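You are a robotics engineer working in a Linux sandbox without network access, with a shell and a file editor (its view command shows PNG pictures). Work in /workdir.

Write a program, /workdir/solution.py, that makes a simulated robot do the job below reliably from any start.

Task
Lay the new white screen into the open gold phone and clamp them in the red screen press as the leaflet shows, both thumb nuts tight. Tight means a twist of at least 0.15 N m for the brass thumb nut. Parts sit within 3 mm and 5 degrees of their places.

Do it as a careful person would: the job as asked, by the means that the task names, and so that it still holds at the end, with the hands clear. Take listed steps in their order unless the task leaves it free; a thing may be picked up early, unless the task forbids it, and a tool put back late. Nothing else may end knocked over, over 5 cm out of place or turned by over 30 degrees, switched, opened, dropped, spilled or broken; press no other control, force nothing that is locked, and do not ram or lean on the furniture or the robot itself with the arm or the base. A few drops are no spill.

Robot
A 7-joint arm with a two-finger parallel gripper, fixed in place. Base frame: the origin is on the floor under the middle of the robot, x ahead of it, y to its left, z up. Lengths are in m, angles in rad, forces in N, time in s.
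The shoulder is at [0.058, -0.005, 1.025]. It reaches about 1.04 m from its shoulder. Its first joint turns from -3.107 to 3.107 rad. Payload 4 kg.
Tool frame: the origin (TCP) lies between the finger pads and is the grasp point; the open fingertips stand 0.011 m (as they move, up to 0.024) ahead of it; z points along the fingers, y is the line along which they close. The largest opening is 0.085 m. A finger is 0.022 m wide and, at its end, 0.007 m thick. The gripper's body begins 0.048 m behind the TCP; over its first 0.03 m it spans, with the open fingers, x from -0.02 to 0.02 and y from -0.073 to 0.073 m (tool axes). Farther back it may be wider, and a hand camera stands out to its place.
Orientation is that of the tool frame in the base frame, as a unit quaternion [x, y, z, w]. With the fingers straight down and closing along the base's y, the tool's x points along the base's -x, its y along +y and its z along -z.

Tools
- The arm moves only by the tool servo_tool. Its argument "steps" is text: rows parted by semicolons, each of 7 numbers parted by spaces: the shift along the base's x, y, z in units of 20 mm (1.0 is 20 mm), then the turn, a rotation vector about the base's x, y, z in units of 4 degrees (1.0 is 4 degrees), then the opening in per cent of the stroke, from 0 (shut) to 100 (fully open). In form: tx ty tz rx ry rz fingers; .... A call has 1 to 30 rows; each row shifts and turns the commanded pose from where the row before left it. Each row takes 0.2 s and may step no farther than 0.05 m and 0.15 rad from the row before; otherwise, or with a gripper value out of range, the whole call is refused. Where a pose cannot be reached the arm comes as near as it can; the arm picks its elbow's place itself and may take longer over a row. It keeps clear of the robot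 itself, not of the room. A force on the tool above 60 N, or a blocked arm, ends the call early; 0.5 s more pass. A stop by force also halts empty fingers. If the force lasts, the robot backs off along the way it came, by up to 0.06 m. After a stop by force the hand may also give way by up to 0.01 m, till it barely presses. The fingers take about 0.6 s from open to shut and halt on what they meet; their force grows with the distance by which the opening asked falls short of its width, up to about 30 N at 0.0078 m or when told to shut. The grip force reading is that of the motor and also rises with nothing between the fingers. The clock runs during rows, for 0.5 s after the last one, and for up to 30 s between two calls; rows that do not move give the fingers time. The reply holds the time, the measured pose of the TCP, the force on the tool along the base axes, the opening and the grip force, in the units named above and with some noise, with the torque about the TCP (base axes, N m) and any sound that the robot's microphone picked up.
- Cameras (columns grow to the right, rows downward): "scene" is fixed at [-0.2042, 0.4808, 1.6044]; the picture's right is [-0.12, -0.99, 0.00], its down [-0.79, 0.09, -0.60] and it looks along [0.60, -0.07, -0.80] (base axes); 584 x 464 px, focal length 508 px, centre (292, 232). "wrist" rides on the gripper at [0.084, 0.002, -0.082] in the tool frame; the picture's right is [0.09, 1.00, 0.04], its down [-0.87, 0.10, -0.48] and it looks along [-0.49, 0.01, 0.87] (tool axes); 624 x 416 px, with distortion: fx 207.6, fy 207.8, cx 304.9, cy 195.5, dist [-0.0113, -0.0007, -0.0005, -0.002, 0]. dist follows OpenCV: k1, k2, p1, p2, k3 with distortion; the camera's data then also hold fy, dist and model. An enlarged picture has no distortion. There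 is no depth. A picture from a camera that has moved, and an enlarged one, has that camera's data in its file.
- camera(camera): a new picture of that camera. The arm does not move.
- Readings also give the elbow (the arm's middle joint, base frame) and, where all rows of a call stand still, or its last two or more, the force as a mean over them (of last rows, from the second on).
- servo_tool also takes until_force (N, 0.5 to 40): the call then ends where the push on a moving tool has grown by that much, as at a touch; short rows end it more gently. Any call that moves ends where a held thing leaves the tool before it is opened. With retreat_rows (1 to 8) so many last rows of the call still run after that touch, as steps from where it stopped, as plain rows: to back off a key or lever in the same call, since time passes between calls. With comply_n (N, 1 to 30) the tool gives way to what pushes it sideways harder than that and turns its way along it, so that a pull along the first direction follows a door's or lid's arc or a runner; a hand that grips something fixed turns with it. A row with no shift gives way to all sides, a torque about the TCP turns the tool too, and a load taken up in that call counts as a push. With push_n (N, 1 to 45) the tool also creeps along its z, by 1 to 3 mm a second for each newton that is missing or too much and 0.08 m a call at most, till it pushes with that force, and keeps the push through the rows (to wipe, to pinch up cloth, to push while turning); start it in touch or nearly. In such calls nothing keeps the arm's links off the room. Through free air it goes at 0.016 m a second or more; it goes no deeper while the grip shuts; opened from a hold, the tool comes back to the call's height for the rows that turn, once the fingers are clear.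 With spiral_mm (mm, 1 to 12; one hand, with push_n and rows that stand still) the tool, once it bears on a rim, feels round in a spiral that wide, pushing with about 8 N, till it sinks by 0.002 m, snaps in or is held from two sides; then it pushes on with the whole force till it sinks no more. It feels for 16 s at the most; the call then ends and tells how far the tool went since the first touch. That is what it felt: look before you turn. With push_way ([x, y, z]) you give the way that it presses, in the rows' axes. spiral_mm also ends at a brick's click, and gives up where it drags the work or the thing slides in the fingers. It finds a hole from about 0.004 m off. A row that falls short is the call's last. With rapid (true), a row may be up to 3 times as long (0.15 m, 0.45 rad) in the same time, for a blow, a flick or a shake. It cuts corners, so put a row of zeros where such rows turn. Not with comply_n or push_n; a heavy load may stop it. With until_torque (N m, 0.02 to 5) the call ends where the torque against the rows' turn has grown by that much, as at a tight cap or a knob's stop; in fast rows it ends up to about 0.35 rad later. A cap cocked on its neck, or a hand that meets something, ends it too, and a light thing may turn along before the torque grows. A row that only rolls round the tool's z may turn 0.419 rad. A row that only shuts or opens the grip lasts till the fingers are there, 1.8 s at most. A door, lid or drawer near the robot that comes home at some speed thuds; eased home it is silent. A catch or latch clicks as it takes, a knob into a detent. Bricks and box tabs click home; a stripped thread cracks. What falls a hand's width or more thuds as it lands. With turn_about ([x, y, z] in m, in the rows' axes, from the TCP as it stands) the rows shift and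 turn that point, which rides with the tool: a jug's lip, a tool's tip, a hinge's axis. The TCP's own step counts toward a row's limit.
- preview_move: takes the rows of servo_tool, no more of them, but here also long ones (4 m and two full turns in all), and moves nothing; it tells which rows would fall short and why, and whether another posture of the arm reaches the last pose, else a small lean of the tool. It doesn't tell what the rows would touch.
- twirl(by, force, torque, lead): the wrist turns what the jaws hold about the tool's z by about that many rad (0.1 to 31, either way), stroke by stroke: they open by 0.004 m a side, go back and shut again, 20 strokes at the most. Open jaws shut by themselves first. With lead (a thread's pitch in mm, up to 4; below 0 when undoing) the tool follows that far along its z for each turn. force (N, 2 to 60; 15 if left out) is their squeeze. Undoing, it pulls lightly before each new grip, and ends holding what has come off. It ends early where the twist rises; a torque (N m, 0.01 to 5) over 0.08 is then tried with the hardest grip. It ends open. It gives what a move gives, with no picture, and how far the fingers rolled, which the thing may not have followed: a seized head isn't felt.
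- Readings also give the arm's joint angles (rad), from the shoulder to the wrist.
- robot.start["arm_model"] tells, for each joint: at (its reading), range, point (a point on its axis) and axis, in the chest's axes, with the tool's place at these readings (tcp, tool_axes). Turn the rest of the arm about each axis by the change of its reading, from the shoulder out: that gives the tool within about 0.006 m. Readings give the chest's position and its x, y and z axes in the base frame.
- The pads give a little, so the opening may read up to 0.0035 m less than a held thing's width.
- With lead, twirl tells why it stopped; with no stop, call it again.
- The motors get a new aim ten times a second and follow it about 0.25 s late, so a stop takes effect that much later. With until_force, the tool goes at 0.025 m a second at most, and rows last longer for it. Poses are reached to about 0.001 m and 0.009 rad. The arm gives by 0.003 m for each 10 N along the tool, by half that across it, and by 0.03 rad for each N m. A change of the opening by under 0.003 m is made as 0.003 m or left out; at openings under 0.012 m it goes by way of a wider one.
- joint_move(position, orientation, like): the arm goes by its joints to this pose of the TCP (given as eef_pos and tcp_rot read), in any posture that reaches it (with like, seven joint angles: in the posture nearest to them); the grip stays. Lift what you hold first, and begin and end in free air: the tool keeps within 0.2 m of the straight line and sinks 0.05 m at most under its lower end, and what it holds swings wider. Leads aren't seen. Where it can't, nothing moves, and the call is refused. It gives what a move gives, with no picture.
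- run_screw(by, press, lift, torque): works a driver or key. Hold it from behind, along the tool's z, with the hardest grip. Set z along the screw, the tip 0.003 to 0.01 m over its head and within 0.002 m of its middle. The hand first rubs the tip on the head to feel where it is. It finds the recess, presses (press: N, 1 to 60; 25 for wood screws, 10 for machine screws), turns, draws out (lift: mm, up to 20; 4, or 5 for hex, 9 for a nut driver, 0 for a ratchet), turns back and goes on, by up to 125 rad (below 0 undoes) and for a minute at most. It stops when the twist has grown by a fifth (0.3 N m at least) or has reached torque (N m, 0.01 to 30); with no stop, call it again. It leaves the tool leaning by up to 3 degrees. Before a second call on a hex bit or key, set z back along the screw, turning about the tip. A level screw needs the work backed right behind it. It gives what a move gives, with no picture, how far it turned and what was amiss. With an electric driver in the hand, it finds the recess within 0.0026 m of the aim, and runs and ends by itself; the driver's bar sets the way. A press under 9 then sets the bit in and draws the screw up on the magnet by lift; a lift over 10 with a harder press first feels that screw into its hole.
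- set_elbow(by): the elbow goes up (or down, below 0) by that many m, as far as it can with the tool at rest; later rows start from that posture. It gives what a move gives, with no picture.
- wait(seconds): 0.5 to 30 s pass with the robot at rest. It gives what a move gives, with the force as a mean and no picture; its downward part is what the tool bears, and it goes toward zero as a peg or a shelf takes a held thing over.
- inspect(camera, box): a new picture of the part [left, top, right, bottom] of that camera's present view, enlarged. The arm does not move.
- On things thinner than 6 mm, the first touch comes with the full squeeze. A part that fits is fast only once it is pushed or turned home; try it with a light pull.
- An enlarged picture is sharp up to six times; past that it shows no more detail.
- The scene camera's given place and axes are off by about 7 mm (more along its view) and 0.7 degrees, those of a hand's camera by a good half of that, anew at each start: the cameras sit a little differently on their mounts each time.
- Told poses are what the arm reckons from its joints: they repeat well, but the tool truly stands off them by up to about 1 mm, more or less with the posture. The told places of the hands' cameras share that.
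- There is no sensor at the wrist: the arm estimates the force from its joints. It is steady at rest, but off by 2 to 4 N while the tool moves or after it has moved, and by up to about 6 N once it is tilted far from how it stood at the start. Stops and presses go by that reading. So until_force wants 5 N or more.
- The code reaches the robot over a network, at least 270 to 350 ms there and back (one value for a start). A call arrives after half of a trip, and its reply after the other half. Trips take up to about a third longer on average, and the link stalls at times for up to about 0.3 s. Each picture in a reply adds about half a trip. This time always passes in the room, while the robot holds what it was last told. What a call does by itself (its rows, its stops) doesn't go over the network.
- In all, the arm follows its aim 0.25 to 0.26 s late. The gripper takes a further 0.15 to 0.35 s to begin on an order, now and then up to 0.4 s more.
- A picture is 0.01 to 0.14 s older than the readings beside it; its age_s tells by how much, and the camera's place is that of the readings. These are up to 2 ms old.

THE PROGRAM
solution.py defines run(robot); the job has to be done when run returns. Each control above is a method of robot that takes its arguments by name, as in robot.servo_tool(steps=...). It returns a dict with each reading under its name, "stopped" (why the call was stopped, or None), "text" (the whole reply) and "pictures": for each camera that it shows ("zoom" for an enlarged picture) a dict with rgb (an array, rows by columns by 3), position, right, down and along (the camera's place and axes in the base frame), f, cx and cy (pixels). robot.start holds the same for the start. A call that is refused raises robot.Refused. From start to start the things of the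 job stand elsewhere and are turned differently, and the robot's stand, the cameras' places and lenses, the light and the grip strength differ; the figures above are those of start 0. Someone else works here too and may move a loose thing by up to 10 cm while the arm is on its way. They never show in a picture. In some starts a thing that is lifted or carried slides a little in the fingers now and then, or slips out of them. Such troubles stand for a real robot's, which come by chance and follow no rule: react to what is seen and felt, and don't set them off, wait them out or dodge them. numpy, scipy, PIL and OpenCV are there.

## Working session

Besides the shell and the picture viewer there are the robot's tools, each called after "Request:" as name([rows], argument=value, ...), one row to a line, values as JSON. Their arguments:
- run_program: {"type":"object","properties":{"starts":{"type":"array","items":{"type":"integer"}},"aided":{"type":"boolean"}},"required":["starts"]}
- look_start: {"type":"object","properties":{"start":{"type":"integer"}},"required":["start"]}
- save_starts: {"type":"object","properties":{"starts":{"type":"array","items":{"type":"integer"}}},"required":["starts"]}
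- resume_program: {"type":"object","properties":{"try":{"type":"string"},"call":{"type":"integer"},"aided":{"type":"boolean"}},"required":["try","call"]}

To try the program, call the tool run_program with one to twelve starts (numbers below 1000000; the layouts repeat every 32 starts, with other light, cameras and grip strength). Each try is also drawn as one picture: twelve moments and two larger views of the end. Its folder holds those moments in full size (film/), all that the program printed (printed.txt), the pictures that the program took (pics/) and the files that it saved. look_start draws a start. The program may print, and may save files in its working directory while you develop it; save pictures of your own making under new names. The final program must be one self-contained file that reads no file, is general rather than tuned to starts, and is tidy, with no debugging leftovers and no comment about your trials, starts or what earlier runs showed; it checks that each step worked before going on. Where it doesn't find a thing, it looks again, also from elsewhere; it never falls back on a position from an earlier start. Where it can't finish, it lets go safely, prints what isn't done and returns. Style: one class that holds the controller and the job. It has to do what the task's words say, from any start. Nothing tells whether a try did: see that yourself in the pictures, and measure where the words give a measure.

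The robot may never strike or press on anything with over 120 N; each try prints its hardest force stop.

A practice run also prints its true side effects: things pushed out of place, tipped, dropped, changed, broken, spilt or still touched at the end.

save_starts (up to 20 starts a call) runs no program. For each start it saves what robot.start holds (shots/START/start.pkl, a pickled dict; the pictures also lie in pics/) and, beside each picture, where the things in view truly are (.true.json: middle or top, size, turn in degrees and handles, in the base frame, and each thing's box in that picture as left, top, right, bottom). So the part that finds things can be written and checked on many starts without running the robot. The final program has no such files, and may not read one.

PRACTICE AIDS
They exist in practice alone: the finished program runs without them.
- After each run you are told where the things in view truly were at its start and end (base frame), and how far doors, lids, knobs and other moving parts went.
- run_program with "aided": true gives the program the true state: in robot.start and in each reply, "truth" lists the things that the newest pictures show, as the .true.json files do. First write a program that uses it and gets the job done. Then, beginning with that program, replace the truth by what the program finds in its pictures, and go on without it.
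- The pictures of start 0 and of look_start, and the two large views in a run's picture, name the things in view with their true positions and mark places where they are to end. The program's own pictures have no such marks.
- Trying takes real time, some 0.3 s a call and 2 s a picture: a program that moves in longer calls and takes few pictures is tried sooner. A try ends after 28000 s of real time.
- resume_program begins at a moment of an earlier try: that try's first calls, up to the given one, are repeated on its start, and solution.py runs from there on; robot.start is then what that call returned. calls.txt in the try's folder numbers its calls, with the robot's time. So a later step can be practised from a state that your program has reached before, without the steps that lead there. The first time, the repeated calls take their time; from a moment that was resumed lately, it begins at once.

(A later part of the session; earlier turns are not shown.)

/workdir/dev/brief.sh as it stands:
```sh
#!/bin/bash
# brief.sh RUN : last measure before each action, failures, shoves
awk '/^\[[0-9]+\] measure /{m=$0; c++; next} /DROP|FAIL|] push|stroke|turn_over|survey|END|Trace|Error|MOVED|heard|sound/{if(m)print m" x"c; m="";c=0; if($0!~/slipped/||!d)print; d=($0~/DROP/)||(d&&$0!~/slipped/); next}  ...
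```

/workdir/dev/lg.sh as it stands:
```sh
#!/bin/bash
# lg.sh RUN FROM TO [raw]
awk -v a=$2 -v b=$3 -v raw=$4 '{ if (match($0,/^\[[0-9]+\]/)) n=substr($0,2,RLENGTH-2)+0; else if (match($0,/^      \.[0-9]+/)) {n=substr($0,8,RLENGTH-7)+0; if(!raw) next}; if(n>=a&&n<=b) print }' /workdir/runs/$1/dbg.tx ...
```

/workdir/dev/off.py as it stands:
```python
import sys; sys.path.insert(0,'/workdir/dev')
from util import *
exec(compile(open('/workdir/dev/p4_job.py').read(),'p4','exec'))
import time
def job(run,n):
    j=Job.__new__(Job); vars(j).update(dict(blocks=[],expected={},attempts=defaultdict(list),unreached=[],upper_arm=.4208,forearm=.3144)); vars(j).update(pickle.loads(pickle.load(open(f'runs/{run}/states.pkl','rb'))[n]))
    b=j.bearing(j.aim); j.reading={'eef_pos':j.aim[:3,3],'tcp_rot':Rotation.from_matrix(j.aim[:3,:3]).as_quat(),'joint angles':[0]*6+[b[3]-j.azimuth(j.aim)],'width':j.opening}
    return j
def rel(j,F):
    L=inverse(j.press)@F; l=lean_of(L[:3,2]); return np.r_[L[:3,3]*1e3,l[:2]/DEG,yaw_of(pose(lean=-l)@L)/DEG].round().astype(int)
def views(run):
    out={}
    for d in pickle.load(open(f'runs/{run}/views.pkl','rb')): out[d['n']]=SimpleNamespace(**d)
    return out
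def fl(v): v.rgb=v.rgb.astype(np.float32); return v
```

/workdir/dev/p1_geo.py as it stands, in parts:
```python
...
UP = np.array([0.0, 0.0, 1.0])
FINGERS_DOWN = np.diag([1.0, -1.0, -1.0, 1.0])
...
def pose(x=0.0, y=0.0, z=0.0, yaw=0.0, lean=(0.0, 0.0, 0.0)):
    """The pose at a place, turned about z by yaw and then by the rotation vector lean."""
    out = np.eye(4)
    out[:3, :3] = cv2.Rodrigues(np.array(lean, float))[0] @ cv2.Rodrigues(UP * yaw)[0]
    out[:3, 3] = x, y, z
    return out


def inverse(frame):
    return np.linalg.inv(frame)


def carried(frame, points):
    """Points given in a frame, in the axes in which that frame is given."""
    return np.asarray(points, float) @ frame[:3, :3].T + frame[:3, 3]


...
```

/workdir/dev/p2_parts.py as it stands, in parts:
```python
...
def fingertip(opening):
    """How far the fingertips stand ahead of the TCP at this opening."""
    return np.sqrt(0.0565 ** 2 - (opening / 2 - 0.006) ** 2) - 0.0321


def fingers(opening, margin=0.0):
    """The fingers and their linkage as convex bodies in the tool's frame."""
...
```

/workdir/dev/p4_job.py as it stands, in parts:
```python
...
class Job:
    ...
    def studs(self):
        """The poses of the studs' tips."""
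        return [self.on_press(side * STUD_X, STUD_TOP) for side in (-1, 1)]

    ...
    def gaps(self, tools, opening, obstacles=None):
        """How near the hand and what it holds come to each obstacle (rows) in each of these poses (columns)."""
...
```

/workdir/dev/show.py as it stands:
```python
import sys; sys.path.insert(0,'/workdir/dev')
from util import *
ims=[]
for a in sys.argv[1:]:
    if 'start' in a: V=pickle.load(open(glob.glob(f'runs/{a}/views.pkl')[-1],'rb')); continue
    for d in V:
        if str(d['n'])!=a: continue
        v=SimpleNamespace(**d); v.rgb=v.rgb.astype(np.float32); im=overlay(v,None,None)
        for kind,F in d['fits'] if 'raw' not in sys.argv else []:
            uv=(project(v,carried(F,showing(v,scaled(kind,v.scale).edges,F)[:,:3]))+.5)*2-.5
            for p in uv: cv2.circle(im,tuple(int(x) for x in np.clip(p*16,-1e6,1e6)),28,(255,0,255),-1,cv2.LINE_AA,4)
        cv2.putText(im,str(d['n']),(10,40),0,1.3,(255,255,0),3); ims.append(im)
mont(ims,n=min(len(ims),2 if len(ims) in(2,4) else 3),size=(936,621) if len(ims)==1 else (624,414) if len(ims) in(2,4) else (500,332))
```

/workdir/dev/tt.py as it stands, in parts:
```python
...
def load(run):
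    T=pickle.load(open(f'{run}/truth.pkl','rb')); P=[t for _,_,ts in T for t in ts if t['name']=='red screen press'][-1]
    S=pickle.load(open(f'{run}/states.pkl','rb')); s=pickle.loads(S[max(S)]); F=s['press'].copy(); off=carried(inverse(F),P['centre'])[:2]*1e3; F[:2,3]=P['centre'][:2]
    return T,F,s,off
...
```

Request:
run_program(starts=[124,125,126,127,128,129,130,131,132,133])

```text
start 124: the program ran to its end; ended at 1510 s after 637 calls; force stops 0; side effects: none; picture: runs/053_start124/film.png
truly, at the start (base frame, m): green silicone mould middle [0.383, 0.585, 0.781], turned 39.0 degrees; open gold phone middle [0.621, 0.288, 0.78], turned -149.0 degrees; new white screen middle [0.274, 0.71, 0.778], turned -161.0 degrees; blue foam pad middle [0.568, 0.371, 0.78], turned -151.0 degrees; silver pressure plate middle [0.325, 0.65, 0.78], turned -163.0 degrees; yellow cross bar middle [0.421, 0.436, 0.781], turned 146.0 degrees; white washer middle [0.689, 0.268, 0.779], turned 154.0 degrees; white washer middle [0.716, 0.237, 0.779], turned 149.0 degrees; brass thumb nut middle [0.702, 0.137, 0.771], turned -56.0 degrees; brass thumb nut middle [0.601, 0.154, 0.771], turned 163.0 degrees; long black board middle [0.476, 0.47, 0.77], turned -51.0 degrees; red screen press middle [0.499, 0.488, 0.805], turned -51.0 degrees
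truly, at the end (base frame, m): green silicone mould middle [0.5, 0.489, 0.788], turned 129.0 degrees; open gold phone middle [0.5, 0.49, 0.792], turned -51.0 degrees; new white screen middle [0.5, 0.49, 0.795], turned 129.0 degrees; blue foam pad middle [0.569, 0.37, 0.78], turned -152.0 degrees; silver pressure plate middle [0.326, 0.651, 0.78], turned -163.0 degrees; yellow cross bar middle [0.422, 0.437, 0.781], turned 146.0 degrees; white washer middle [0.689, 0.269, 0.779], turned 154.0 degrees; white washer middle [0.717, 0.238, 0.779], turned 149.0 degrees; brass thumb nut middle [0.702, 0.137, 0.771], turned -56.0 degrees; brass thumb nut middle [0.601, 0.154, 0.771], turned 163.0 degrees; red screen press middle [0.499, 0.489, 0.805], turned -51.0 degrees; long black board middle [0.477, 0.471, 0.77], turned -51.0 degrees; leaflet middle [0.601, 0.617, 0.897], turned -51.0 degrees; screen cloth middle [0.822, 0.4, 0.765], its own corners [[0.714, 0.409, 0.765], [0.81, 0.297, 0.765], [0.925, 0.39, 0.765], [0.829, 0.502, 0.765]], 100% lying open; water bottle cap middle [0.939, 0.326, 0.931], turned -37.0 degrees; water bottle middle [0.939, 0.326, 0.85], turned -37.0 degrees
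truly, parts that move: warming plate switch turns from -14 (shut) to 14 (open) degrees: -14 at the start, -14 to -14 on the way, -14 at the end; ultrasonic bath lid turns from 0 (shut) to 105 (open) degrees: -0 at the start, -0 to -0 on the way, -0 at the end; UV lamp start key slides from 0 (shut) to 1 (open) mm: -0 at the start, -0 to -0 on the way, -0 at the end; ultrasonic bath start key slides from 0 (shut) to 1 (open) mm: -0 at the start, -0 to -0 on the way, -0 at the end; warming plate dial turns from 0 (shut) to 180 (open) degrees: 28.4 at the start, 28.4 to 28.4 on the way, 28.4 at the end
Trouble in laying the foam pad: the fingers do not get round it.
Trouble in laying the foam pad: the fingers do not get round it.
Trouble in laying the new screen: it does not lie true.
Trouble in laying the new screen: it does not lie true.
Trouble in laying the foam pad: the fingers do not get round it.
Trouble in laying the foam pad: the fingers do not get round it.
Trouble in laying the foam pad: the fingers do not get round it.
Trouble in laying the foam pad: the fingers do not get round it.
Trouble in laying the foam pad: the fingers do not get round it.
Trouble in laying the foam pad: the fingers do not get round it.
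Trouble in laying the foam pad: the fingers do not get round it.
Trouble in laying the new screen: it does not lie true.
Trouble in laying the foam pad: the fingers do not get round it.
Trouble in laying the foam pad: the fingers do not get round it.
Trouble in laying the new screen: it does not lie true.
Trouble in laying the new screen: it does not lie true.
Trouble in laying the foam pad: the fingers do not get round it.
Not done: laying the foam pad, laying the pressure plate, laying the cross bar, laying the left washer, laying the right washer, laying the left thumb nut, laying the right thumb nut, tightening the thumb nuts.

start 125: the program ran to its end; ended at 1325 s after 412 calls; force stops 0; side effects: none; picture: runs/053_start125/film.png
truly, at the start (base frame, m): green silicone mould middle [0.26, 0.591, 0.774], turned 51.0 degrees; open gold phone middle [0.499, 0.399, 0.773], turned -121.0 degrees; new white screen middle [0.126, 0.706, 0.77], turned 58.0 degrees; blue foam pad middle [0.556, 0.342, 0.773], turned 53.0 degrees; silver pressure plate middle [0.188, 0.643, 0.772], turned 65.0 degrees; yellow cross bar middle [0.345, 0.446, 0.773], turned -39.0 degrees; white washer middle [0.647, 0.329, 0.771], turned 174.0 degrees; white washer middle [0.68, 0.302, 0.771], turned 163.0 degrees; brass thumb nut middle [0.762, 0.3, 0.763], turned 150.0 degrees; brass thumb nut middle [0.664, 0.237, 0.769], turned -81.0 degrees; long black board middle [0.382, 0.491, 0.762], turned -39.0 degrees; red screen press middle [0.4, 0.514, 0.801], turned -39.0 degrees
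truly, at the end (base frame, m): green silicone mould middle [0.401, 0.514, 0.782], turned 141.0 degrees; open gold phone middle [0.401, 0.514, 0.786], turned -40.0 degrees; blue foam pad middle [0.4, 0.515, 0.795], turned 140.0 degrees; silver pressure plate middle [0.4, 0.515, 0.802], turned 140.0 degrees; yellow cross bar middle [0.401, 0.514, 0.81], turned -39.0 degrees; white washer middle [0.466, 0.46, 0.816], turned 174.0 degrees; white washer middle [0.334, 0.568, 0.816], turned 162.0 degrees; brass thumb nut middle [0.334, 0.568, 0.826], turned -17.0 degrees; brass thumb nut middle [0.467, 0.46, 0.826], turned 46.0 degrees; red screen press middle [0.4, 0.514, 0.801], turned -39.0 degrees; long black board middle [0.382, 0.491, 0.762], turned -39.0 degrees; leaflet middle [0.474, 0.66, 0.889], turned -39.0 degrees; UV lamp start key middle [0.707, 0.649, 0.833], slid to -0.0 (shut 0.0, open 0.001); screen cloth middle [0.734, 0.492, 0.757], its own corners [[0.627, 0.479, 0.757], [0.744, 0.389, 0.757], [0.837, 0.503, 0.757], [0.72, 0.593, 0.757]], 100% lying open; water bottle cap middle [0.819, 0.409, 0.923], turned 11.0 degrees; water bottle middle [0.819, 0.409, 0.842], turned 11.0 degrees
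truly, parts that move: UV lamp start key slides from 0 (shut) to 1 (open) mm: -0 at the start, -0 to -0 on the way, -0 at the end; ultrasonic bath lid turns from 0 (shut) to 105 (open) degrees: -0 at the start, -0 to -0 on the way, -0 at the end; ultrasonic bath start key slides from 0 (shut) to 1 (open) mm: -0 at the start, -0 to -0 on the way, -0 at the end; warming plate dial turns from 0 (shut) to 180 (open) degrees: 40.3 at the start, 40.3 to 40.3 on the way, 40.3 at the end; warming plate switch turns from -14 (shut) to 14 (open) degrees: -14 at the start, -14 to -14 on the way, -14 at the end; UV lamp drawer slides from 0 (shut) to 155 (open) mm: 0 at the start, 0 to 0 on the way, 0 at the end
Done: all parts are in the press and both nuts are tight.

start 126: the program ran to its end; ended at 1307 s after 399 calls; force stops 0; side effects: none; picture: runs/053_start126/film.png
truly, at the start (base frame, m): green silicone mould middle [0.368, 0.498, 0.787], turned 41.0 degrees; open gold phone middle [0.317, 0.572, 0.785], turned -145.0 degrees; new white screen middle [0.255, 0.628, 0.783], turned -151.0 degrees; blue foam pad middle [0.626, 0.178, 0.786], turned -134.0 degrees; silver pressure plate middle [0.576, 0.259, 0.785], turned 33.0 degrees; yellow cross bar middle [0.422, 0.353, 0.786], turned -51.0 degrees; white washer middle [0.698, 0.174, 0.784], turned -44.0 degrees; white washer middle [0.726, 0.141, 0.784], turned 128.0 degrees; brass thumb nut middle [0.717, 0.28, 0.776], turned 80.0 degrees; brass thumb nut middle [0.736, 0.173, 0.782], turned 19.0 degrees; long black board middle [0.47, 0.381, 0.775], turned -49.0 degrees; red screen press middle [0.491, 0.399, 0.814], turned -49.0 degrees; water bottle cap middle [0.874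, 0.182, 0.936], turned -93.0 degrees; leaflet middle [0.59, 0.532, 0.902], turned -49.0 degrees
truly, at the end (base frame, m): green silicone mould middle [0.492, 0.399, 0.794], turned 131.0 degrees; open gold phone middle [0.492, 0.399, 0.799], turned -49.0 degrees; blue foam pad middle [0.492, 0.399, 0.808], turned -49.0 degrees; silver pressure plate middle [0.492, 0.399, 0.815], turned -49.0 degrees; yellow cross bar middle [0.491, 0.399, 0.823], turned -49.0 degrees; white washer middle [0.434, 0.464, 0.829], turned -32.0 degrees; white washer middle [0.548, 0.334, 0.829], turned 124.0 degrees; brass thumb nut middle [0.435, 0.464, 0.839], turned -152.0 degrees; brass thumb nut middle [0.548, 0.334, 0.839], turned 134.0 degrees; leaflet middle [0.59, 0.532, 0.902], turned -49.0 degrees; red screen press middle [0.491, 0.399, 0.814], turned -49.0 degrees; long black board middle [0.47, 0.381, 0.775], turned -49.0 degrees; white phone middle [0.383, 0.755, 0.773], turned 41.0 degrees; warming plate switch middle [0.525, 0.799, 0.809], turned to -14.0 degrees (shut -14.0, open 14.0); tester contact lid middle [0.692, 0.753, 0.846], turned to -0.0 degrees (shut 0.0, open 105.0); battery tester middle [0.68, 0.742, 0.81], turned -49.0 degrees
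truly, parts that move: warming plate switch turns from -14 (shut) to 14 (open) degrees: -14 at the start, -14 to -14 on the way, -14 at the end; ultrasonic bath start key slides from 0 (shut) to 1 (open) mm: -0 at the start, -0 to -0 on the way, -0 at the end; ultrasonic bath lid turns from 0 (shut) to 105 (open) degrees: -0 at the start, -0 to -0 on the way, -0 at the end; UV lamp start key slides from 0 (shut) to 1 (open) mm: -0 at the start, -0 to -0 on the way, -0 at the end; warming plate dial turns from 0 (shut) to 180 (open) degrees: 78.4 at the start, 78.4 to 78.4 on the way, 78.4 at the end; tester contact lid turns from 0 (shut) to 105 (open) degrees: -0 at the start, -0 to -0 on the way, -0 at the end
Done: all parts are in the press and both nuts are tight.

start 127: the program ran to its end; ended at 971 s after 324 calls; force stops 0; side effects: none; picture: runs/053_start127/film.png
truly, at the start (base frame, m): green silicone mould middle [0.39, 0.402, 0.786], turned 39.0 degrees; open gold phone middle [0.576, 0.153, 0.785], turned -134.0 degrees; new white screen middle [0.284, 0.534, 0.782], turned 41.0 degrees; blue foam pad middle [0.335, 0.47, 0.785], turned 30.0 degrees; silver pressure plate middle [0.636, 0.092, 0.784], turned 56.0 degrees; yellow cross bar middle [0.444, 0.247, 0.785], turned -51.0 degrees; white washer middle [0.704, 0.071, 0.784], turned 145.0 degrees; white washer middle [0.735, 0.035, 0.784], turned 99.0 degrees; brass thumb nut middle [0.398, 0.227, 0.776], turned 174.0 degrees; brass thumb nut middle [0.695, -0.01, 0.781], turned 28.0 degrees
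truly, at the end (base frame, m): green silicone mould middle [0.508, 0.3, 0.794], turned -51.0 degrees; open gold phone middle [0.508, 0.3, 0.798], turned -52.0 degrees; blue foam pad middle [0.508, 0.299, 0.807], turned -51.0 degrees; silver pressure plate middle [0.508, 0.3, 0.814], turned 129.0 degrees; yellow cross bar middle [0.508, 0.3, 0.821], turned -51.0 degrees; white washer middle [0.56, 0.233, 0.828], turned 160.0 degrees; white washer middle [0.455, 0.365, 0.828], turned 108.0 degrees; brass thumb nut middle [0.561, 0.234, 0.838], turned 68.0 degrees; brass thumb nut middle [0.455, 0.365, 0.837], turned -138.0 degrees; red screen press middle [0.508, 0.3, 0.812], turned -51.0 degrees; long black board middle [0.487, 0.282, 0.775], turned -51.0 degrees; leaflet middle [0.612, 0.429, 0.901], turned -51.0 degrees; screen cloth middle [0.832, 0.21, 0.769], its own corners [[0.724, 0.22, 0.769], [0.82, 0.108, 0.769], [0.934, 0.2, 0.769], [0.839, 0.313, 0.769]], 100% lying open; water bottle cap middle [0.945, 0.113, 0.936], turned -36.0 degrees; water bottle middle [0.945, 0.113, 0.854], turned -36.0 degrees
truly, parts that move: UV lamp start key slides from 0 (shut) to 1 (open) mm: -0 at the start, -0 to -0 on the way, -0 at the end; UV lamp drawer slides from 0 (shut) to 164 (open) mm: 0 at the start, 0 to 0 on the way, 0 at the end; ultrasonic bath start key slides from 0 (shut) to 1 (open) mm: -0 at the start, -0 to -0 on the way, -0 at the end; warming plate dial turns from 0 (shut) to 180 (open) degrees: 159.3 at the start, 159.3 to 159.3 on the way, 159.3 at the end; warming plate switch turns from -14 (shut) to 14 (open) degrees: -14 at the start, -14 to -14 on the way, -14 at the end
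Done: all parts are in the press and both nuts are tight.

start 128: the program ran to its end; ended at 1379 s after 432 calls; force stops 0; side effects: none; picture: runs/053_start128/film.png
truly, at the start (base frame, m): green silicone mould middle [0.275, 0.553, 0.779], turned 45.0 degrees; open gold phone middle [0.482, 0.322, 0.777], turned 61.0 degrees; new white screen middle [0.156, 0.675, 0.775], turned 33.0 degrees; blue foam pad middle [0.197, 0.607, 0.778], turned 23.0 degrees; silver pressure plate middle [0.549, 0.275, 0.777], turned -128.0 degrees; yellow cross bar middle [0.344, 0.403, 0.778], turned -45.0 degrees; white washer middle [0.624, 0.26, 0.776], turned -36.0 degrees; white washer middle [0.651, 0.224, 0.776], turned 120.0 degrees; brass thumb nut middle [0.666, 0.325, 0.769], turned -169.0 degrees; brass thumb nut middle [0.613, 0.086, 0.769], turned -10.0 degrees; water bottle cap middle [0.773, 0.27, 0.928], turned -43.0 degrees; long black board middle [0.384, 0.444, 0.768], turned -45.0 degrees; red screen press middle [0.404, 0.464, 0.806], turned -45.0 degrees; water bottle middle [0.773, 0.27, 0.847], turned -43.0 degrees
truly, at the end (base frame, m): green silicone mould middle [0.405, 0.463, 0.787], turned 135.0 degrees; open gold phone middle [0.405, 0.464, 0.792], turned -45.0 degrees; blue foam pad middle [0.404, 0.464, 0.801], turned -46.0 degrees; silver pressure plate middle [0.404, 0.464, 0.808], turned -45.0 degrees; yellow cross bar middle [0.405, 0.463, 0.815], turned -45.0 degrees; white washer middle [0.465, 0.401, 0.822], turned -23.0 degrees; white washer middle [0.343, 0.524, 0.822], turned 127.0 degrees; brass thumb nut middle [0.343, 0.525, 0.832], turned 50.0 degrees; brass thumb nut middle [0.466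, 0.403, 0.832], turned -121.0 degrees; red screen press middle [0.404, 0.464, 0.806], turned -45.0 degrees; long black board middle [0.384, 0.443, 0.768], turned -45.0 degrees; leaflet middle [0.493, 0.602, 0.894], turned -45.0 degrees; water bottle cap middle [0.773, 0.27, 0.928], turned -43.0 degrees; screen cloth middle [0.735, 0.409, 0.762], its own corners [[0.627, 0.407, 0.762], [0.734, 0.305, 0.762], [0.838, 0.41, 0.762], [0.731, 0.511, 0.762]], 100% lying open; water bottle middle [0.773, 0.27, 0.847], turned -43.0 degrees; UV curing lamp middle [0.747, 0.687, 0.81], turned -45.0 degrees
truly, parts that move: UV lamp drawer slides from 0 (shut) to 154 (open) mm: 0 at the start, 0 to 0 on the way, 0 at the end; warming plate switch turns from -14 (shut) to 14 (open) degrees: -14 at the start, -14 to -14 on the way, -14 at the end; ultrasonic bath start key slides from 0 (shut) to 1 (open) mm: -0 at the start, -0 to -0 on the way, -0 at the end; ultrasonic bath lid turns from 0 (shut) to 105 (open) degrees: -0 at the start, -0 to -0 on the way, -0 at the end; UV lamp start key slides from 0 (shut) to 1 (open) mm: -0 at the start, -0 to -0 on the way, -0 at the end; warming plate dial turns from 0 (shut) to 180 (open) degrees: 106.6 at the start, 106.6 to 106.6 on the way, 106.6 at the end
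Trouble in laying the silicone mould: it slipped from the fingers.
Trouble in laying the new screen: it slipped from the fingers.
Trouble in laying the pressure plate: it slipped from the fingers.
Done: all parts are in the press and both nuts are tight.

start 129: the program ran to its end; ended at 1308 s after 401 calls; force stops 0; side effects: none; picture: runs/053_start129/film.png
truly, at the start (base frame, m): green silicone mould middle [0.308, 0.571, 0.781], turned 46.0 degrees; open gold phone middle [0.582, 0.31, 0.779], turned 68.0 degrees; new white screen middle [0.19, 0.69, 0.777], turned 69.0 degrees; blue foam pad middle [0.527, 0.376, 0.78], turned 60.0 degrees; silver pressure plate middle [0.252, 0.628, 0.779], turned 61.0 degrees; yellow cross bar middle [0.373, 0.424, 0.78], turned -44.0 degrees; white washer middle [0.65, 0.294, 0.778], turned 148.0 degrees; white washer middle [0.68, 0.261, 0.778], turned 150.0 degrees; brass thumb nut middle [0.591, 0.211, 0.776], turned 75.0 degrees; brass thumb nut middle [0.719, 0.283, 0.776], turned 141.0 degrees
truly, at the end (base frame, m): green silicone mould middle [0.435, 0.488, 0.787], turned 135.0 degrees; open gold phone middle [0.435, 0.489, 0.791], turned -45.0 degrees; blue foam pad middle [0.434, 0.487, 0.799], turned 135.0 degrees; silver pressure plate middle [0.435, 0.488, 0.805], turned 135.0 degrees; yellow cross bar middle [0.435, 0.487, 0.812], turned -45.0 degrees; white washer middle [0.38, 0.541, 0.818], turned 144.0 degrees; white washer middle [0.489, 0.433, 0.818], turned 143.0 degrees; brass thumb nut middle [0.49, 0.434, 0.827], turned -29.0 degrees; brass thumb nut middle [0.38, 0.541, 0.826], turned -83.0 degrees; leaflet middle [0.522, 0.626, 0.896], turned -44.0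 degrees; red screen press middle [0.435, 0.488, 0.804], turned -45.0 degrees; long black board middle [0.414, 0.467, 0.77], turned -44.0 degrees; white phone middle [0.297, 0.833, 0.767], turned 46.0 degrees; tester contact lid middle [0.613, 0.863, 0.836], turned to -0.0 degrees (shut 0.0, open 105.0); battery tester middle [0.603, 0.851, 0.802], turned -41.0 degrees
truly, parts that move: UV lamp drawer slides from 0 (shut) to 163 (open) mm: 0 at the start, 0 to 0 on the way, 0 at the end; ultrasonic bath start key slides from 0 (shut) to 1 (open) mm: -0 at the start, -0 to -0 on the way, -0 at the end; ultrasonic bath lid turns from 0 (shut) to 105 (open) degrees: -0 at the start, -0 to -0 on the way, -0 at the end; UV lamp start key slides from 0 (shut) to 1 (open) mm: -0 at the start, -0 to -0 on the way, -0 at the end; tester contact lid turns from 0 (shut) to 105 (open) degrees: -0 at the start, -0 to -0 on the way, -0 at the end
Trouble in laying the right washer: the fingers missed it.
Done: all parts are in the press and both nuts are tight.

start 130: the program ran to its end; ended at 1017 s after 335 calls; force stops 0; side effects: none; picture: runs/053_start130/film.png
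truly, at the start (base frame, m): green silicone mould middle [0.267, 0.47, 0.787], turned 50.0 degrees; open gold phone middle [0.557, 0.215, 0.786], turned 42.0 degrees; new white screen middle [0.132, 0.58, 0.784], turned 56.0 degrees; blue foam pad middle [0.178, 0.51, 0.786], turned -124.0 degrees; silver pressure plate middle [0.503, 0.276, 0.785], turned -135.0 degrees; yellow cross bar middle [0.348, 0.329, 0.786], turned -40.0 degrees; white washer middle [0.633, 0.215, 0.785], turned 155.0 degrees; white washer middle [0.67, 0.184, 0.785], turned -42.0 degrees; brass thumb nut middle [0.422, 0.207, 0.777], turned -152.0 degrees; brass thumb nut middle [0.578, 0.078, 0.777], turned 158.0 degrees; long black board middle [0.384, 0.373, 0.776], turned -40.0 degrees; red screen press middle [0.402, 0.395, 0.814], turned -40.0 degrees
truly, at the end (base frame, m): green silicone mould middle [0.402, 0.395, 0.795], turned 140.0 degrees; open gold phone middle [0.402, 0.395, 0.8], turned -40.0 degrees; new white screen middle [0.402, 0.395, 0.803], turned 140.0 degrees; blue foam pad middle [0.403, 0.395, 0.809], turned -40.0 degrees; silver pressure plate middle [0.403, 0.396, 0.816], turned 140.0 degrees; yellow cross bar middle [0.402, 0.396, 0.823], turned -40.0 degrees; white washer middle [0.336, 0.45, 0.83], turned 159.0 degrees; white washer middle [0.468, 0.339, 0.83], turned -29.0 degrees; brass thumb nut middle [0.468, 0.34, 0.84], turned 9.0 degrees; brass thumb nut middle [0.336, 0.45, 0.84], turned -72.0 degrees; leaflet middle [0.478, 0.542, 0.902], turned -40.0 degrees; red screen press middle [0.402, 0.395, 0.814], turned -40.0 degrees; long black board middle [0.384, 0.373, 0.776], turned -40.0 degrees; white phone middle [0.237, 0.729, 0.773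], turned 50.0 degrees; warming plate switch middle [0.37, 0.799, 0.809], turned to -14.0 degrees (shut -14.0, open 14.0); tester contact lid middle [0.543, 0.777, 0.85], turned to -0.0 degrees (shut 0.0, open 105.0)
truly, parts that move: warming plate switch turns from -14 (shut) to 14 (open) degrees: -14 at the start, -14 to -14 on the way, -14 at the end; UV lamp start key slides from 0 (shut) to 1 (open) mm: -0 at the start, -0 to -0 on the way, -0 at the end; ultrasonic bath start key slides from 0 (shut) to 1 (open) mm: -0 at the start, -0 to -0 on the way, -0 at the end; warming plate dial turns from 0 (shut) to 180 (open) degrees: 133.5 at the start, 133.5 to 133.5 on the way, 133.5 at the end; ultrasonic bath lid turns from 0 (shut) to 105 (open) degrees: -0 at the start, -0 to -0 on the way, -0 at the end; tester contact lid turns from 0 (shut) to 105 (open) degrees: -0 at the start, -0 to -0 on the way, -0 at the end
Done: all parts are in the press and both nuts are tight.

start 131: the program ran to its end; ended at 979 s after 321 calls; force stops 0; side effects: none; picture: runs/053_start131/film.png
truly, at the start (base frame, m): green silicone mould middle [0.453, 0.441, 0.77], turned 41.0 degrees; open gold phone middle [0.406, 0.504, 0.769], turned -133.0 degrees; new white screen middle [0.34, 0.568, 0.767], turned 51.0 degrees; blue foam pad middle [0.64, 0.201, 0.769], turned -129.0 degrees; silver pressure plate middle [0.713, 0.142, 0.768], turned -142.0 degrees; yellow cross bar middle [0.519, 0.274, 0.769], turned 127.0 degrees; white washer middle [0.784, 0.118, 0.768], turned 140.0 degrees; white washer middle [0.816, 0.088, 0.768], turned -66.0 degrees; brass thumb nut middle [0.683, 0.028, 0.76], turned 73.0 degrees; brass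 thumb nut middle [0.57, 0.15, 0.76], turned 156.0 degrees; long black board middle [0.556, 0.323, 0.759], turned -49.0 degrees; red screen press middle [0.578, 0.342, 0.797], turned -49.0 degrees
truly, at the end (base frame, m): green silicone mould middle [0.578, 0.342, 0.778], turned -49.0 degrees; open gold phone middle [0.578, 0.342, 0.782], turned -49.0 degrees; blue foam pad middle [0.578, 0.342, 0.791], turned -49.0 degrees; silver pressure plate middle [0.578, 0.342, 0.798], turned 131.0 degrees; yellow cross bar middle [0.578, 0.342, 0.805], turned 131.0 degrees; white washer middle [0.523, 0.405, 0.812], turned 140.0 degrees; white washer middle [0.633, 0.279, 0.812], turned -20.0 degrees; brass thumb nut middle [0.523, 0.405, 0.822], turned -84.0 degrees; brass thumb nut middle [0.633, 0.278, 0.822], turned -61.0 degrees; red screen press middle [0.578, 0.342, 0.797], turned -49.0 degrees; long black board middle [0.557, 0.323, 0.759], turned -49.0 degrees; leaflet middle [0.676, 0.474, 0.886], turned -49.0 degrees; screen cloth middle [0.904, 0.265, 0.754], its own corners [[0.796, 0.27, 0.754], [0.896, 0.162, 0.754], [1.007, 0.259, 0.754], [0.907, 0.367, 0.754]], 100% lying open; water bottle middle [1.027, 0.199, 0.839], turned -34.0 degrees; UV curing lamp middle [0.935, 0.542, 0.804], turned -49.0 degrees
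truly, parts that move: warming plate switch turns from -14 (shut) to 14 (open) degrees: -14 at the start, -14 to -14 on the way, -14 at the end; ultrasonic bath start key slides from 0 (shut) to 1 (open) mm: -0 at the start, -0 to -0 on the way, -0 at the end; ultrasonic bath lid turns from 0 (shut) to 105 (open) degrees: -0 at the start, -0 to -0 on the way, -0 at the end; UV lamp start key slides from 0 (shut) to 1 (open) mm: -0 at the start, -0 to -0 on the way, -0 at the end; warming plate dial turns from 0 (shut) to 180 (open) degrees: 120.2 at the start, 120.2 to 120.2 on the way, 120.2 at the end
Trouble in laying the right washer: it slipped from the fingers.
Done: all parts are in the press and both nuts are tight.

start 132: the program ran to its end; ended at 1496 s after 434 calls; force stops 0; side effects: none; picture: runs/053_start132/film.png
truly, at the start (base frame, m): green silicone mould middle [0.359, 0.429, 0.787], turned 47.0 degrees; open gold phone middle [0.648, 0.153, 0.785], turned 53.0 degrees; new white screen middle [0.228, 0.554, 0.783], turned -109.0 degrees; blue foam pad middle [0.595, 0.198, 0.786], turned -126.0 degrees; silver pressure plate middle [0.297, 0.488, 0.785], turned -142.0 degrees; yellow cross bar middle [0.453, 0.264, 0.786], turned -30.0 degrees; white washer middle [0.724, 0.138, 0.785], turned 120.0 degrees; white washer middle [0.757, 0.107, 0.785], turned -55.0 degrees; brass thumb nut middle [0.674, 0.012, 0.779], turned -52.0 degrees; brass thumb nut middle [0.783, 0.191, 0.776], turned -85.0 degrees; long black board middle [0.474, 0.321, 0.776], turned -43.0 degrees; red screen press middle [0.494, 0.342, 0.81], turned -43.0 degrees
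truly, at the end (base frame, m): green silicone mould middle [0.493, 0.342, 0.793], turned -44.0 degrees; open gold phone middle [0.494, 0.342, 0.797], turned -44.0 degrees; blue foam pad middle [0.494, 0.342, 0.805], turned 136.0 degrees; silver pressure plate middle [0.493, 0.342, 0.812], turned 136.0 degrees; yellow cross bar middle [0.494, 0.343, 0.819], turned -44.0 degrees; white washer middle [0.437, 0.396, 0.825], turned 122.0 degrees; white washer middle [0.549, 0.288, 0.825], turned -51.0 degrees; brass thumb nut middle [0.438, 0.396, 0.834], turned 162.0 degrees; brass thumb nut middle [0.55, 0.288, 0.834], turned 126.0 degrees; red screen press middle [0.494, 0.342, 0.81], turned -44.0 degrees; long black board middle [0.474, 0.321, 0.776], turned -43.0 degrees; leaflet middle [0.578, 0.483, 0.902], turned -43.0 degrees; screen cloth middle [0.825, 0.297, 0.77], its own corners [[0.718, 0.292, 0.77], [0.828, 0.194, 0.77], [0.929, 0.301, 0.77], [0.819, 0.399, 0.77]], 100% lying open; water bottle cap middle [0.928, 0.218, 0.937], turned -21.0 degrees; water bottle middle [0.928, 0.218, 0.855], turned -21.0 degrees
truly, parts that move: ultrasonic bath start key slides from 0 (shut) to 1 (open) mm: -0 at the start, -0 to -0 on the way, -0 at the end; UV lamp start key slides from 0 (shut) to 1 (open) mm: -0 at the start, -0 to -0 on the way, -0 at the end; warming plate dial turns from 0 (shut) to 180 (open) degrees: 86.1 at the start, 86.1 to 86.1 on the way, 86.1 at the end; warming plate switch turns from -14 (shut) to 14 (open) degrees: -14 at the start, -14 to -14 on the way, -14 at the end
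Trouble in laying the gold phone: it slipped from the fingers.
Done: all parts are in the press and both nuts are tight.

start 133: the program ran to its end; ended at 1288 s after 399 calls; force stops 0; side effects: none; picture: runs/053_start133/film.png
truly, at the start (base frame, m): green silicone mould middle [0.285, 0.524, 0.775], turned 40.0 degrees; open gold phone middle [0.485, 0.283, 0.773], turned -140.0 degrees; new white screen middle [0.172, 0.656, 0.771], turned -153.0 degrees; blue foam pad middle [0.542, 0.233, 0.774], turned -142.0 degrees; silver pressure plate middle [0.23, 0.592, 0.773], turned -146.0 degrees; yellow cross bar middle [0.341, 0.367, 0.774], turned -50.0 degrees; white washer middle [0.609, 0.193, 0.772], turned -46.0 degrees; white washer middle [0.636, 0.157, 0.772], turned -75.0 degrees; brass thumb nut middle [0.432, 0.181, 0.765], turned 59.0 degrees; brass thumb nut middle [0.645, 0.237, 0.765], turned -24.0 degrees
truly, at the end (base frame, m): green silicone mould middle [0.407, 0.421, 0.783], turned 130.0 degrees; open gold phone middle [0.408, 0.421, 0.788], turned -50.0 degrees; blue foam pad middle [0.407, 0.421, 0.797], turned -51.0 degrees; silver pressure plate middle [0.407, 0.421, 0.805], turned -51.0 degrees; yellow cross bar middle [0.408, 0.421, 0.812], turned -51.0 degrees; white washer middle [0.351, 0.489, 0.819], turned -35.0 degrees; brass thumb nut middle [0.464, 0.353, 0.83], turned 67.0 degrees; brass thumb nut middle [0.35, 0.49, 0.829], turned -151.0 degrees; leaflet middle [0.509, 0.552, 0.89], turned -50.0 degrees; red screen press middle [0.407, 0.422, 0.803], turned -50.0 degrees; long black board middle [0.385, 0.403, 0.763], turned -50.0 degrees; white phone middle [0.306, 0.78, 0.761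], turned 40.0 degrees; UV lamp start key middle [0.751, 0.496, 0.836], slid to -0.0 (shut 0.0, open 0.001); tester contact lid middle [0.634, 0.788, 0.831], turned to -0.0 degrees (shut 0.0, open 105.0); battery tester middle [0.623, 0.776, 0.796], turned -44.0 degrees
truly, parts that move: UV lamp start key slides from 0 (shut) to 1 (open) mm: -0 at the start, -0 to -0 on the way, -0 at the end; ultrasonic bath start key slides from 0 (shut) to 1 (open) mm: -0 at the start, -0 to -0 on the way, -0 at the end; ultrasonic bath lid turns from 0 (shut) to 105 (open) degrees: -0 at the start, -0 to -0 on the way, -0 at the end; warming plate dial turns from 0 (shut) to 180 (open) degrees: 14.3 at the start, 14.3 to 14.3 on the way, 14.3 at the end; tester contact lid turns from 0 (shut) to 105 (open) degrees: -0 at the start, -0 to -0 on the way, -0 at the end
Done: all parts are in the press and both nuts are tight.
```

```bash
cd /workdir; n=$(grep -m1 FAIL runs/053_start124/dbg.txt | sed 's/\[\([0-9]*\)\].*/\1/'); echo $n; grep -m1 measure_press runs/053_start124/dbg.txt; dev/lg.sh 053_start124 $((n-9)) $((n+12)) raw; dev/brief.sh 053_start124 | cut -c1-2500
```

```text
116
[23] measure_press [array([404.3, 248.4])] [ 1.3  1.3 -0.3 -0.1 -0.3  0.1] [498.7 488.4 783.2] -50.98 0.9017
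 .107 t272.7 p[654. 154. 971.8] F[-2.3, 0.9, -0.3] w84.7 g0.1
[108] survey ('pad', 1) 
 plate [-235.8 -33.4 2.4 -1.8 -0.2 67.7] q1.00 
 pad [133.7 -19.9 2.9 0.2 -0.1 79.4] q1.00 
 bar [ -9.2 -92.4 3.3 -0.4 -1.6 17.2] q0.98 
 washer [290.1 7.6 5. 3.5 -0.1 -0. ] q0.97 
 nut [400.2 -62.4 -7.2 -1.4 0.4 11. ] q0.93 
 washer [330.5 9.3 4.1 3.2 -2.9 -0. ] q0.90 
 nut [ 322.1 -129.4 -1.2 -0.8 0.3 38.5] q0.80
 .109 t287.2 p[540.3 356.6 858.7] F[-3.0, -1.1, -0.1] w74.9 g0.1
[110] measure pad [134.2 -19.7 1.6 0.1 0.1 79.5] q1.00
 .111 t290.7 p[575.9 375.4 860.6] F[-0.8, -0.4, 1.2] w74.9 g0.0
[112] measure pad [134.3 -19.5 1.2 -0.1 0.1 79.4] q1.00
 .113 t293.8 p[576.1 375.6 818.8] F[-1.9, -0.2, 1.2] w58.1 g0.1
 .114 {'until_force': 6.0} t296.0 p[576.6 376.2 814. ] F[-0.3, 0.9, 0.1] w58.1 g0.7
 .115 {'until_force': 6.0} t297.5 p[577.3 375.2 814. ] F[-0.5, 1.7, 1.0] w58.1 g0.0
 .116 {'until_force': 8.0} t299.3 p[576.7 375.8 814.1] F[-1.3, 0.0, 0.9] w58.1 g0.2
[116] FAIL pick the fingers do not get round it
 .117 t300.5 p[577.3 375. 813.7] F[-0.5, -1.7, 1.6] w60.7 g0.0
 .118 t302.7 p[576. 376. 838.2] F[-0.5, 0.5, -0.4] w60.7 g0.0
[118] -- lay_next pad
 .119 t305.8 p[541.1 357.1 857.5] F[-2.1, -0.4, -0.5] w74.9 g0.0
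[120] measure pad [134.5 -19.7 1.5 0.1 0.1 79.5] q1.00
 .121 t309.1 p[554.6 364.3 821.9] F[-1.3, -0.4, 1.1] w74.9 g0.0
[122] measure pad [134.6 -19.4 1.4 -0.1 0.1 79.5] q1.00
[122] -- lay_next screen
 .123 t315.3 p[498.9 488.7 873. ] F[-1.1, -0.3, 0.2] w72.0 g0.0
[124] measure screen [ -0.3 0.8 13.5 0.4 -0.4 -180. ] q1.00
 .125 t318.4 p[498.6 489.3 835.3] F[-1.1, 1.0, 0.2] w72.0 g0.1
[126] measure screen [ -0.4 0.9 13.5 0. -0.6 -180. ] q0.94
 .127 t328.4 p[498.5 489.1 831.1] F[-1.3, 0.8, 0.3] w12.0 g0.1
 .128 {'until_force': 6.0} t331.1 p[499. 489.4 820.9] F[-1.9, 0.3, 1.8] w12.0 g0.1
[29] survey ('mould', 0)  [33] mould [-148 -29 3 -0 -0 90] q0.97 x2 [51] mould [0 0 10 0 -0 -179] q0.91 x1 [55] phone [232 -29 0 0 0 -98] q1.00 x2 [71] phone [-0 0 12 -0 0 0] q0.98 x1 [76] screen [-314 -35 -3 0 0 69] q0.98 x2 [93] screen [0 1 13 0 0 179] q1.00 x1 [98] stroke [0 1 13 0 0 -0] by [-1 -1 0] [99] screen [-0 1 13 -0 0 -180] q1.00 x1 [108] survey ('pad', 1)  [112] pad [134 -19 1 -0 0 79] q1.00 x2 [116] FAIL pick the fingers do not get round it [122] pad [134 -19 1 -0 0 79] q1.00 x2 [126] screen [-0 0 13 0 -0 -180] q0.94 x2 [131] stroke [-0 0 13 0 0 -180] by [-0 -0 0] [132] screen [-0 0 15 0 1 -179] q0.86 x1 [136] pad [134 -19 1 -0 0 79] q1.00 x2 [154] pad [135 -19 1 -0 0 79] q0.87 x2 [157] FAIL pick the fingers do not get round it [163] pad [134 -18 1 0 0 79] q1.00 x2 [169] screen [0 0 13 -0 -0 -179] q1.00 x3 [174] stroke [0 0 13 0 0 -179] by [-0 -0 0] [175] screen [-0 0 14 3 -0 -179] q0.84 x1 [175] FAIL lay_next it does not lie true [180] screen [-1 0 15 -0 0 180] q0.87 x2 [185] stroke [-1 0 15 0 0 180] by [1 -0 0] [186] screen [0 0 13 3 -0 -179] q0.98 x1 [186] FAIL lay_next it does not lie true [191] screen [0 0 13 0 -0 180] q0.94 x2 [196] stroke [0 0 13 0 0 180] by [-0 -0 0] [197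] screen [-0 0 15 -0 1 -180] q0.88 x1 [201] pad [134 -19 1 0 0 79] q1.00 x2 [221] pad [135 -19 1 -0 0 79] q0.86 x2 [224] FAIL pick the fingers do not get round it [230] pad [135 -19 1 0 0 79] q1.00 x2 [234] screen [-1 0 15 -0 0 180] q0.87 x2 [239] stroke [-1 0 16 0 0 180] by [1 -0 0] [240] screen [-0 0 16 -0 1 -179] q0.87 x1 [244] pad [135 -18 1 0 0 79] q1.00 x2 [262] pad [135 -19 1 -0 0 79] q1.00 x2 [267] FAIL pick the fingers do not get round it [273] pad [135 -19 1 0 0 79] q1.00 x2 [277] screen [0 1 13 0 -0 -179] q0.93 x2 [282] stroke [0 1 13 0 0 -179] by [-0 -0 0] [283] screen [-0 1 13 -0 -0 -180] q0.97 x1 [287] pad [135 -18 1 0 0 79] q1.00 x2 [305] pad [135 -19 1 -0 0 79] q1.00 x2 [308] FAIL pick the fingers do not get round it [314] pad [135 -19 1 -0 0 79] q1.00 x2 [318] screen [-0 1 13 0 -0 -179] q0.91 x2 [323] stroke [-0 1 13 0 0 -179] by [-0 -0 0] [324] screen [-0 1 14 0 -0 -179] q0.86 x1 [328] pad [135 -19 1 -0 0 79] q1.00 x2 [346] pad [135 -19 1 -0 0 79] q0.89 x2 [349] FAIL pick the fingers do not get round it [355] pad [135 -19 1 0 0 79] q1.00 x2 [359] screen [-0 1 13 0 -0 -179] q0.94 x2 [364] stroke [-0 1 13 0 0 -179] by [-0 -0 0] [365] screen [-0 1 13 -0 -0 179] q1.00 x1 [369] pad [135 -19 1 0 0 79] q1.00 x2 [387] pad [135 -18 1 -0 0 79] q0.89 x2 [390] FA
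```

```bash
cd /workdir; n=$(grep -m1 FAIL runs/053_start129/dbg.txt | sed 's/\[\([0-9]*\)\].*/\1/'); dev/lg.sh 053_start129 $((n-9)) $((n+8)) raw; n=$(grep -m1 FAIL runs/049_start113/dbg.txt | sed 's/\[\([0-9]*\)\].*/\1/'); dev/lg.sh 049_start113 $((n-9)) $((n+8)) raw
```

```text
 .193 t450.3 p[380.1 541.4 865.4] F[-1.9, -0.1, -0.4] w32.3 g0.1
[194] measure washer [-76.4 0.6 39.5 -0.1 0.2 0. ] q1.00
[194] -- lay_next washer
 .195 t456.9 p[671.9 260.2 865.8] F[-0.3, 0.2, 0.1] w44.5 g0.0
[196] measure washer [334. 8.3 0.6 0.1 -0.2 44.1] q1.00
 .197 t460.9 p[680.2 260.4 823.7] F[0.8, 0.9, 1.7] w44.5 g0.1
[198] measure washer [333.9 8.5 0.2 0. -0.1 44.1] q0.99
 .199 t464.5 p[679.6 260.7 810. ] F[-1.4, -1.1, 0.7] w27.2 g0.0
 .200 {'until_force': 6.0} t466.3 p[679.8 260.6 802. ] F[-0.2, -0.3, 0.9] w27.2 g0.1
 .201 t467.9 p[679.8 260.6 802. ] F[-0.2, -0.3, 0.9] w21.1 g0.0
 .202 t470.0 p[680.6 261.5 804.6] F[0.5, -1.4, 1.2] w11.2 g0.2
[202] > mean force: [-0.08, -0.75, 3.16] / stopped in row 2: the held thing left the tool
[202] FAIL pick the fingers missed it
 .203 t471.8 p[680.6 261.6 804.6] F[0.5, -1.0, 0.2] w13.9 g0.1
 .204 t474.0 p[680.7 261.6 829.6] F[-1.4, 0.2, -1.0] w13.9 g0.1
[204] -- lay_next washer
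 .205 t477.8 p[680.2 260.7 861.3] F[0.7, -1.2, 1.6] w43.9 g0.1
[206] measure washer [332.1 6.9 0.2 -0.1 -0.1 44.1] q1.00
 .207 t481.3 p[678.3 261.1 824. ] F[-0.9, -1.5, 0.6] w43.9 g0.1
[208] measure washer [332.3 7.2 -0.1 -0.1 -0.1 44.1] q1.00
 .209 t484.9 p[678.4 261. 809.8] F[-0.5, 0.8, 2.5] w27.2 g0.0
 .210 {'until_force': 6.0} t486.7 p[678.1 261.2 801.2] F[0.1, 0.0, -0.4] w27.2 g0.0
[230] measure nut [-83.6 0. 66. -0.6 0.1 0.3] q0.99
[230] -- lay_next nut
 .231 t495.0 p[727.8 302.7 856.2] F[0.5, 1.1, 0.1] w51.1 g0.1
 .232 t498.0 p[797.6 250.4 851. ] F[0.9, 1.2, 0.1] w51.1 g0.0
[233] measure nut [416.8 84.6 -4.9 0.2 0. 19.5] q1.00
 .234 t501.7 p[803.1 261.1 817.3] F[0.2, 1.6, 0.2] w51.1 g0.0
[235] measure nut [416.7 84.9 -5.1 0.2 0.1 19.2] q0.99
 .236 t505.3 p[804.3 265.6 806.3] F[0.7, 1.1, 0.9] w34.6 g0.1
 .237 {'until_force': 6.0} t507.3 p[806.3 270.1 795.7] F[1.1, 1.3, 0.1] w34.6 g0.0
 .238 t508.8 p[806.2 270. 795.7] F[1.2, 1.2, 0.1] w28.4 g0.2
 .239 t510.3 p[806.2 270.1 795.7] F[1.1, 1.2, 0.1] w18.4 g0.0
[239] FAIL pick the fingers missed it
 .240 t511.8 p[806.2 270. 795.7] F[1.1, 1.2, 0.0] w30.2 g0.1
 .241 t514.0 p[802.3 260.3 818.5] F[-0.5, 1.3, -1.0] w30.2 g0.0
[241] -- lay_next nut
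 .242 t520.6 p[767.9 267.8 847.3] F[0.0, 0.8, -0.3] w51.1 g0.0
[243] measure None
 .244 t526.8 p[573.5 219.3 975.3] F[0.9, 0.3, -0.1] w85.3 g0.3
 .246 t533.6 p[366.1 407. 975.8] F[0.4, 0.0, -0.1] w85.3 g0.1
```

```bash
cd /workdir; cat > dev/t1.py <<'E'
exec(open('/workdir/dev/off.py').read())
from scipy.spatial import ConvexHull
def sg(self,tools,opening):
    tips = np.array([stud[:3, 3] - UP * down for stud in self.studs() for down in (0, 0.015, 0.03, 0.045)])
    local = np.stack([carried(inverse(tool), tips) for tool in tools])
    walls = [ConvexHull(body).equations for body in fingers(opening)]
    return np.array([(local @ wall[:, :3].T + wall[:, 3]).max(axis=2).min(axis=1) for wall in walls]) - 0.004
T=pickle.load(open('runs/053_start124/states.pkl','rb'))
import re
fails=[int(m) for m in re.findall(r'\[(\d+)\] FAIL pick',open('runs/053_start124/dbg.txt').read())]
for n in fails:
    j=job('053_start124',n)
    G=j.gaps([j.aim],j.opening,[(s,(0.01,0.01,0.06),0) for s in j.studs()]).min()
    print(n,rel(j,j.aim@pose(z=fingertip(j.opening))@FINGERS_DOWN),'stud tip in tool',carried(inverse(j.aim),j.studs()[1][:3,3])*1e3,'tip',round(fingertip(j.opening)*1e3,1),'open',round(j.opening*1e3,1),'sampled',round(G*1e3,1),'exact',sg(j,[j.aim],j.opening).min()*1e3)
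E
python3 dev/t1.py; python3 dev/show.py 053_start124 110 112 raw
```

```text
116 [136 -11  12   0   0  79] stud tip in tool [ -0.27 -59.3  -26.68] tip 19.4 open 58.5 sampled -0.7 exact -3.0230271377082625
157 [137  -9  11   4  -1  79] stud tip in tool [  0.96 -60.06 -26.86] tip 19.4 open 58.5 sampled -0.6 exact -2.6591235127851505
224 [137  -9  11   4  -1  79] stud tip in tool [  0.62 -60.42 -26.95] tip 19.4 open 58.5 sampled -0.1 exact -2.4813743547508724
267 [138  -9  10   4  -1  79] stud tip in tool [  0.94 -60.52 -27.8 ] tip 19.4 open 58.5 sampled -0.1 exact -3.048313228946484
308 [137 -11  11   0   0  79] stud tip in tool [ -0.43 -60.46 -26.76] tip 19.4 open 58.5 sampled -0.1 exact -2.3122500047185746
349 [137  -9  11   4  -1  79] stud tip in tool [  1.26 -60.13 -26.84] tip 19.4 open 58.5 sampled -0.5 exact -2.5938024785442835
390 [138  -6  10   8  -1  80] stud tip in tool [  2.08 -60.05 -28.24] tip 19.4 open 58.5 sampled -0.7 exact -3.69560742183837
431 [137  -9  11   4  -1  79] stud tip in tool [  0.95 -59.76 -26.84] tip 19.4 open 58.5 sampled -0.8 exact -2.8365121690398127
474 [137  -9  11   4  -1  79] stud tip in tool [  0.64 -60.38 -27.08] tip 19.4 open 58.5 sampled -0.2 exact -2.601449812584953
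526 [137 -11  11   0   0  79] stud tip in tool [ -0.22 -60.21 -27.  ] tip 19.4 open 58.5 sampled -0.2 exact -2.6592761930110225
571 [137  -9  11   4  -1  79] stud tip in tool [  0.89 -59.98 -27.02] tip 19.4 open 58.5 sampled -0.6 exact -2.823291092112247
634 [137  -9  10   4  -1  79] stud tip in tool [  0.83 -60.37 -28.23] tip 19.4 open 58.5 sampled -0.2 exact -3.4701194146601195
```

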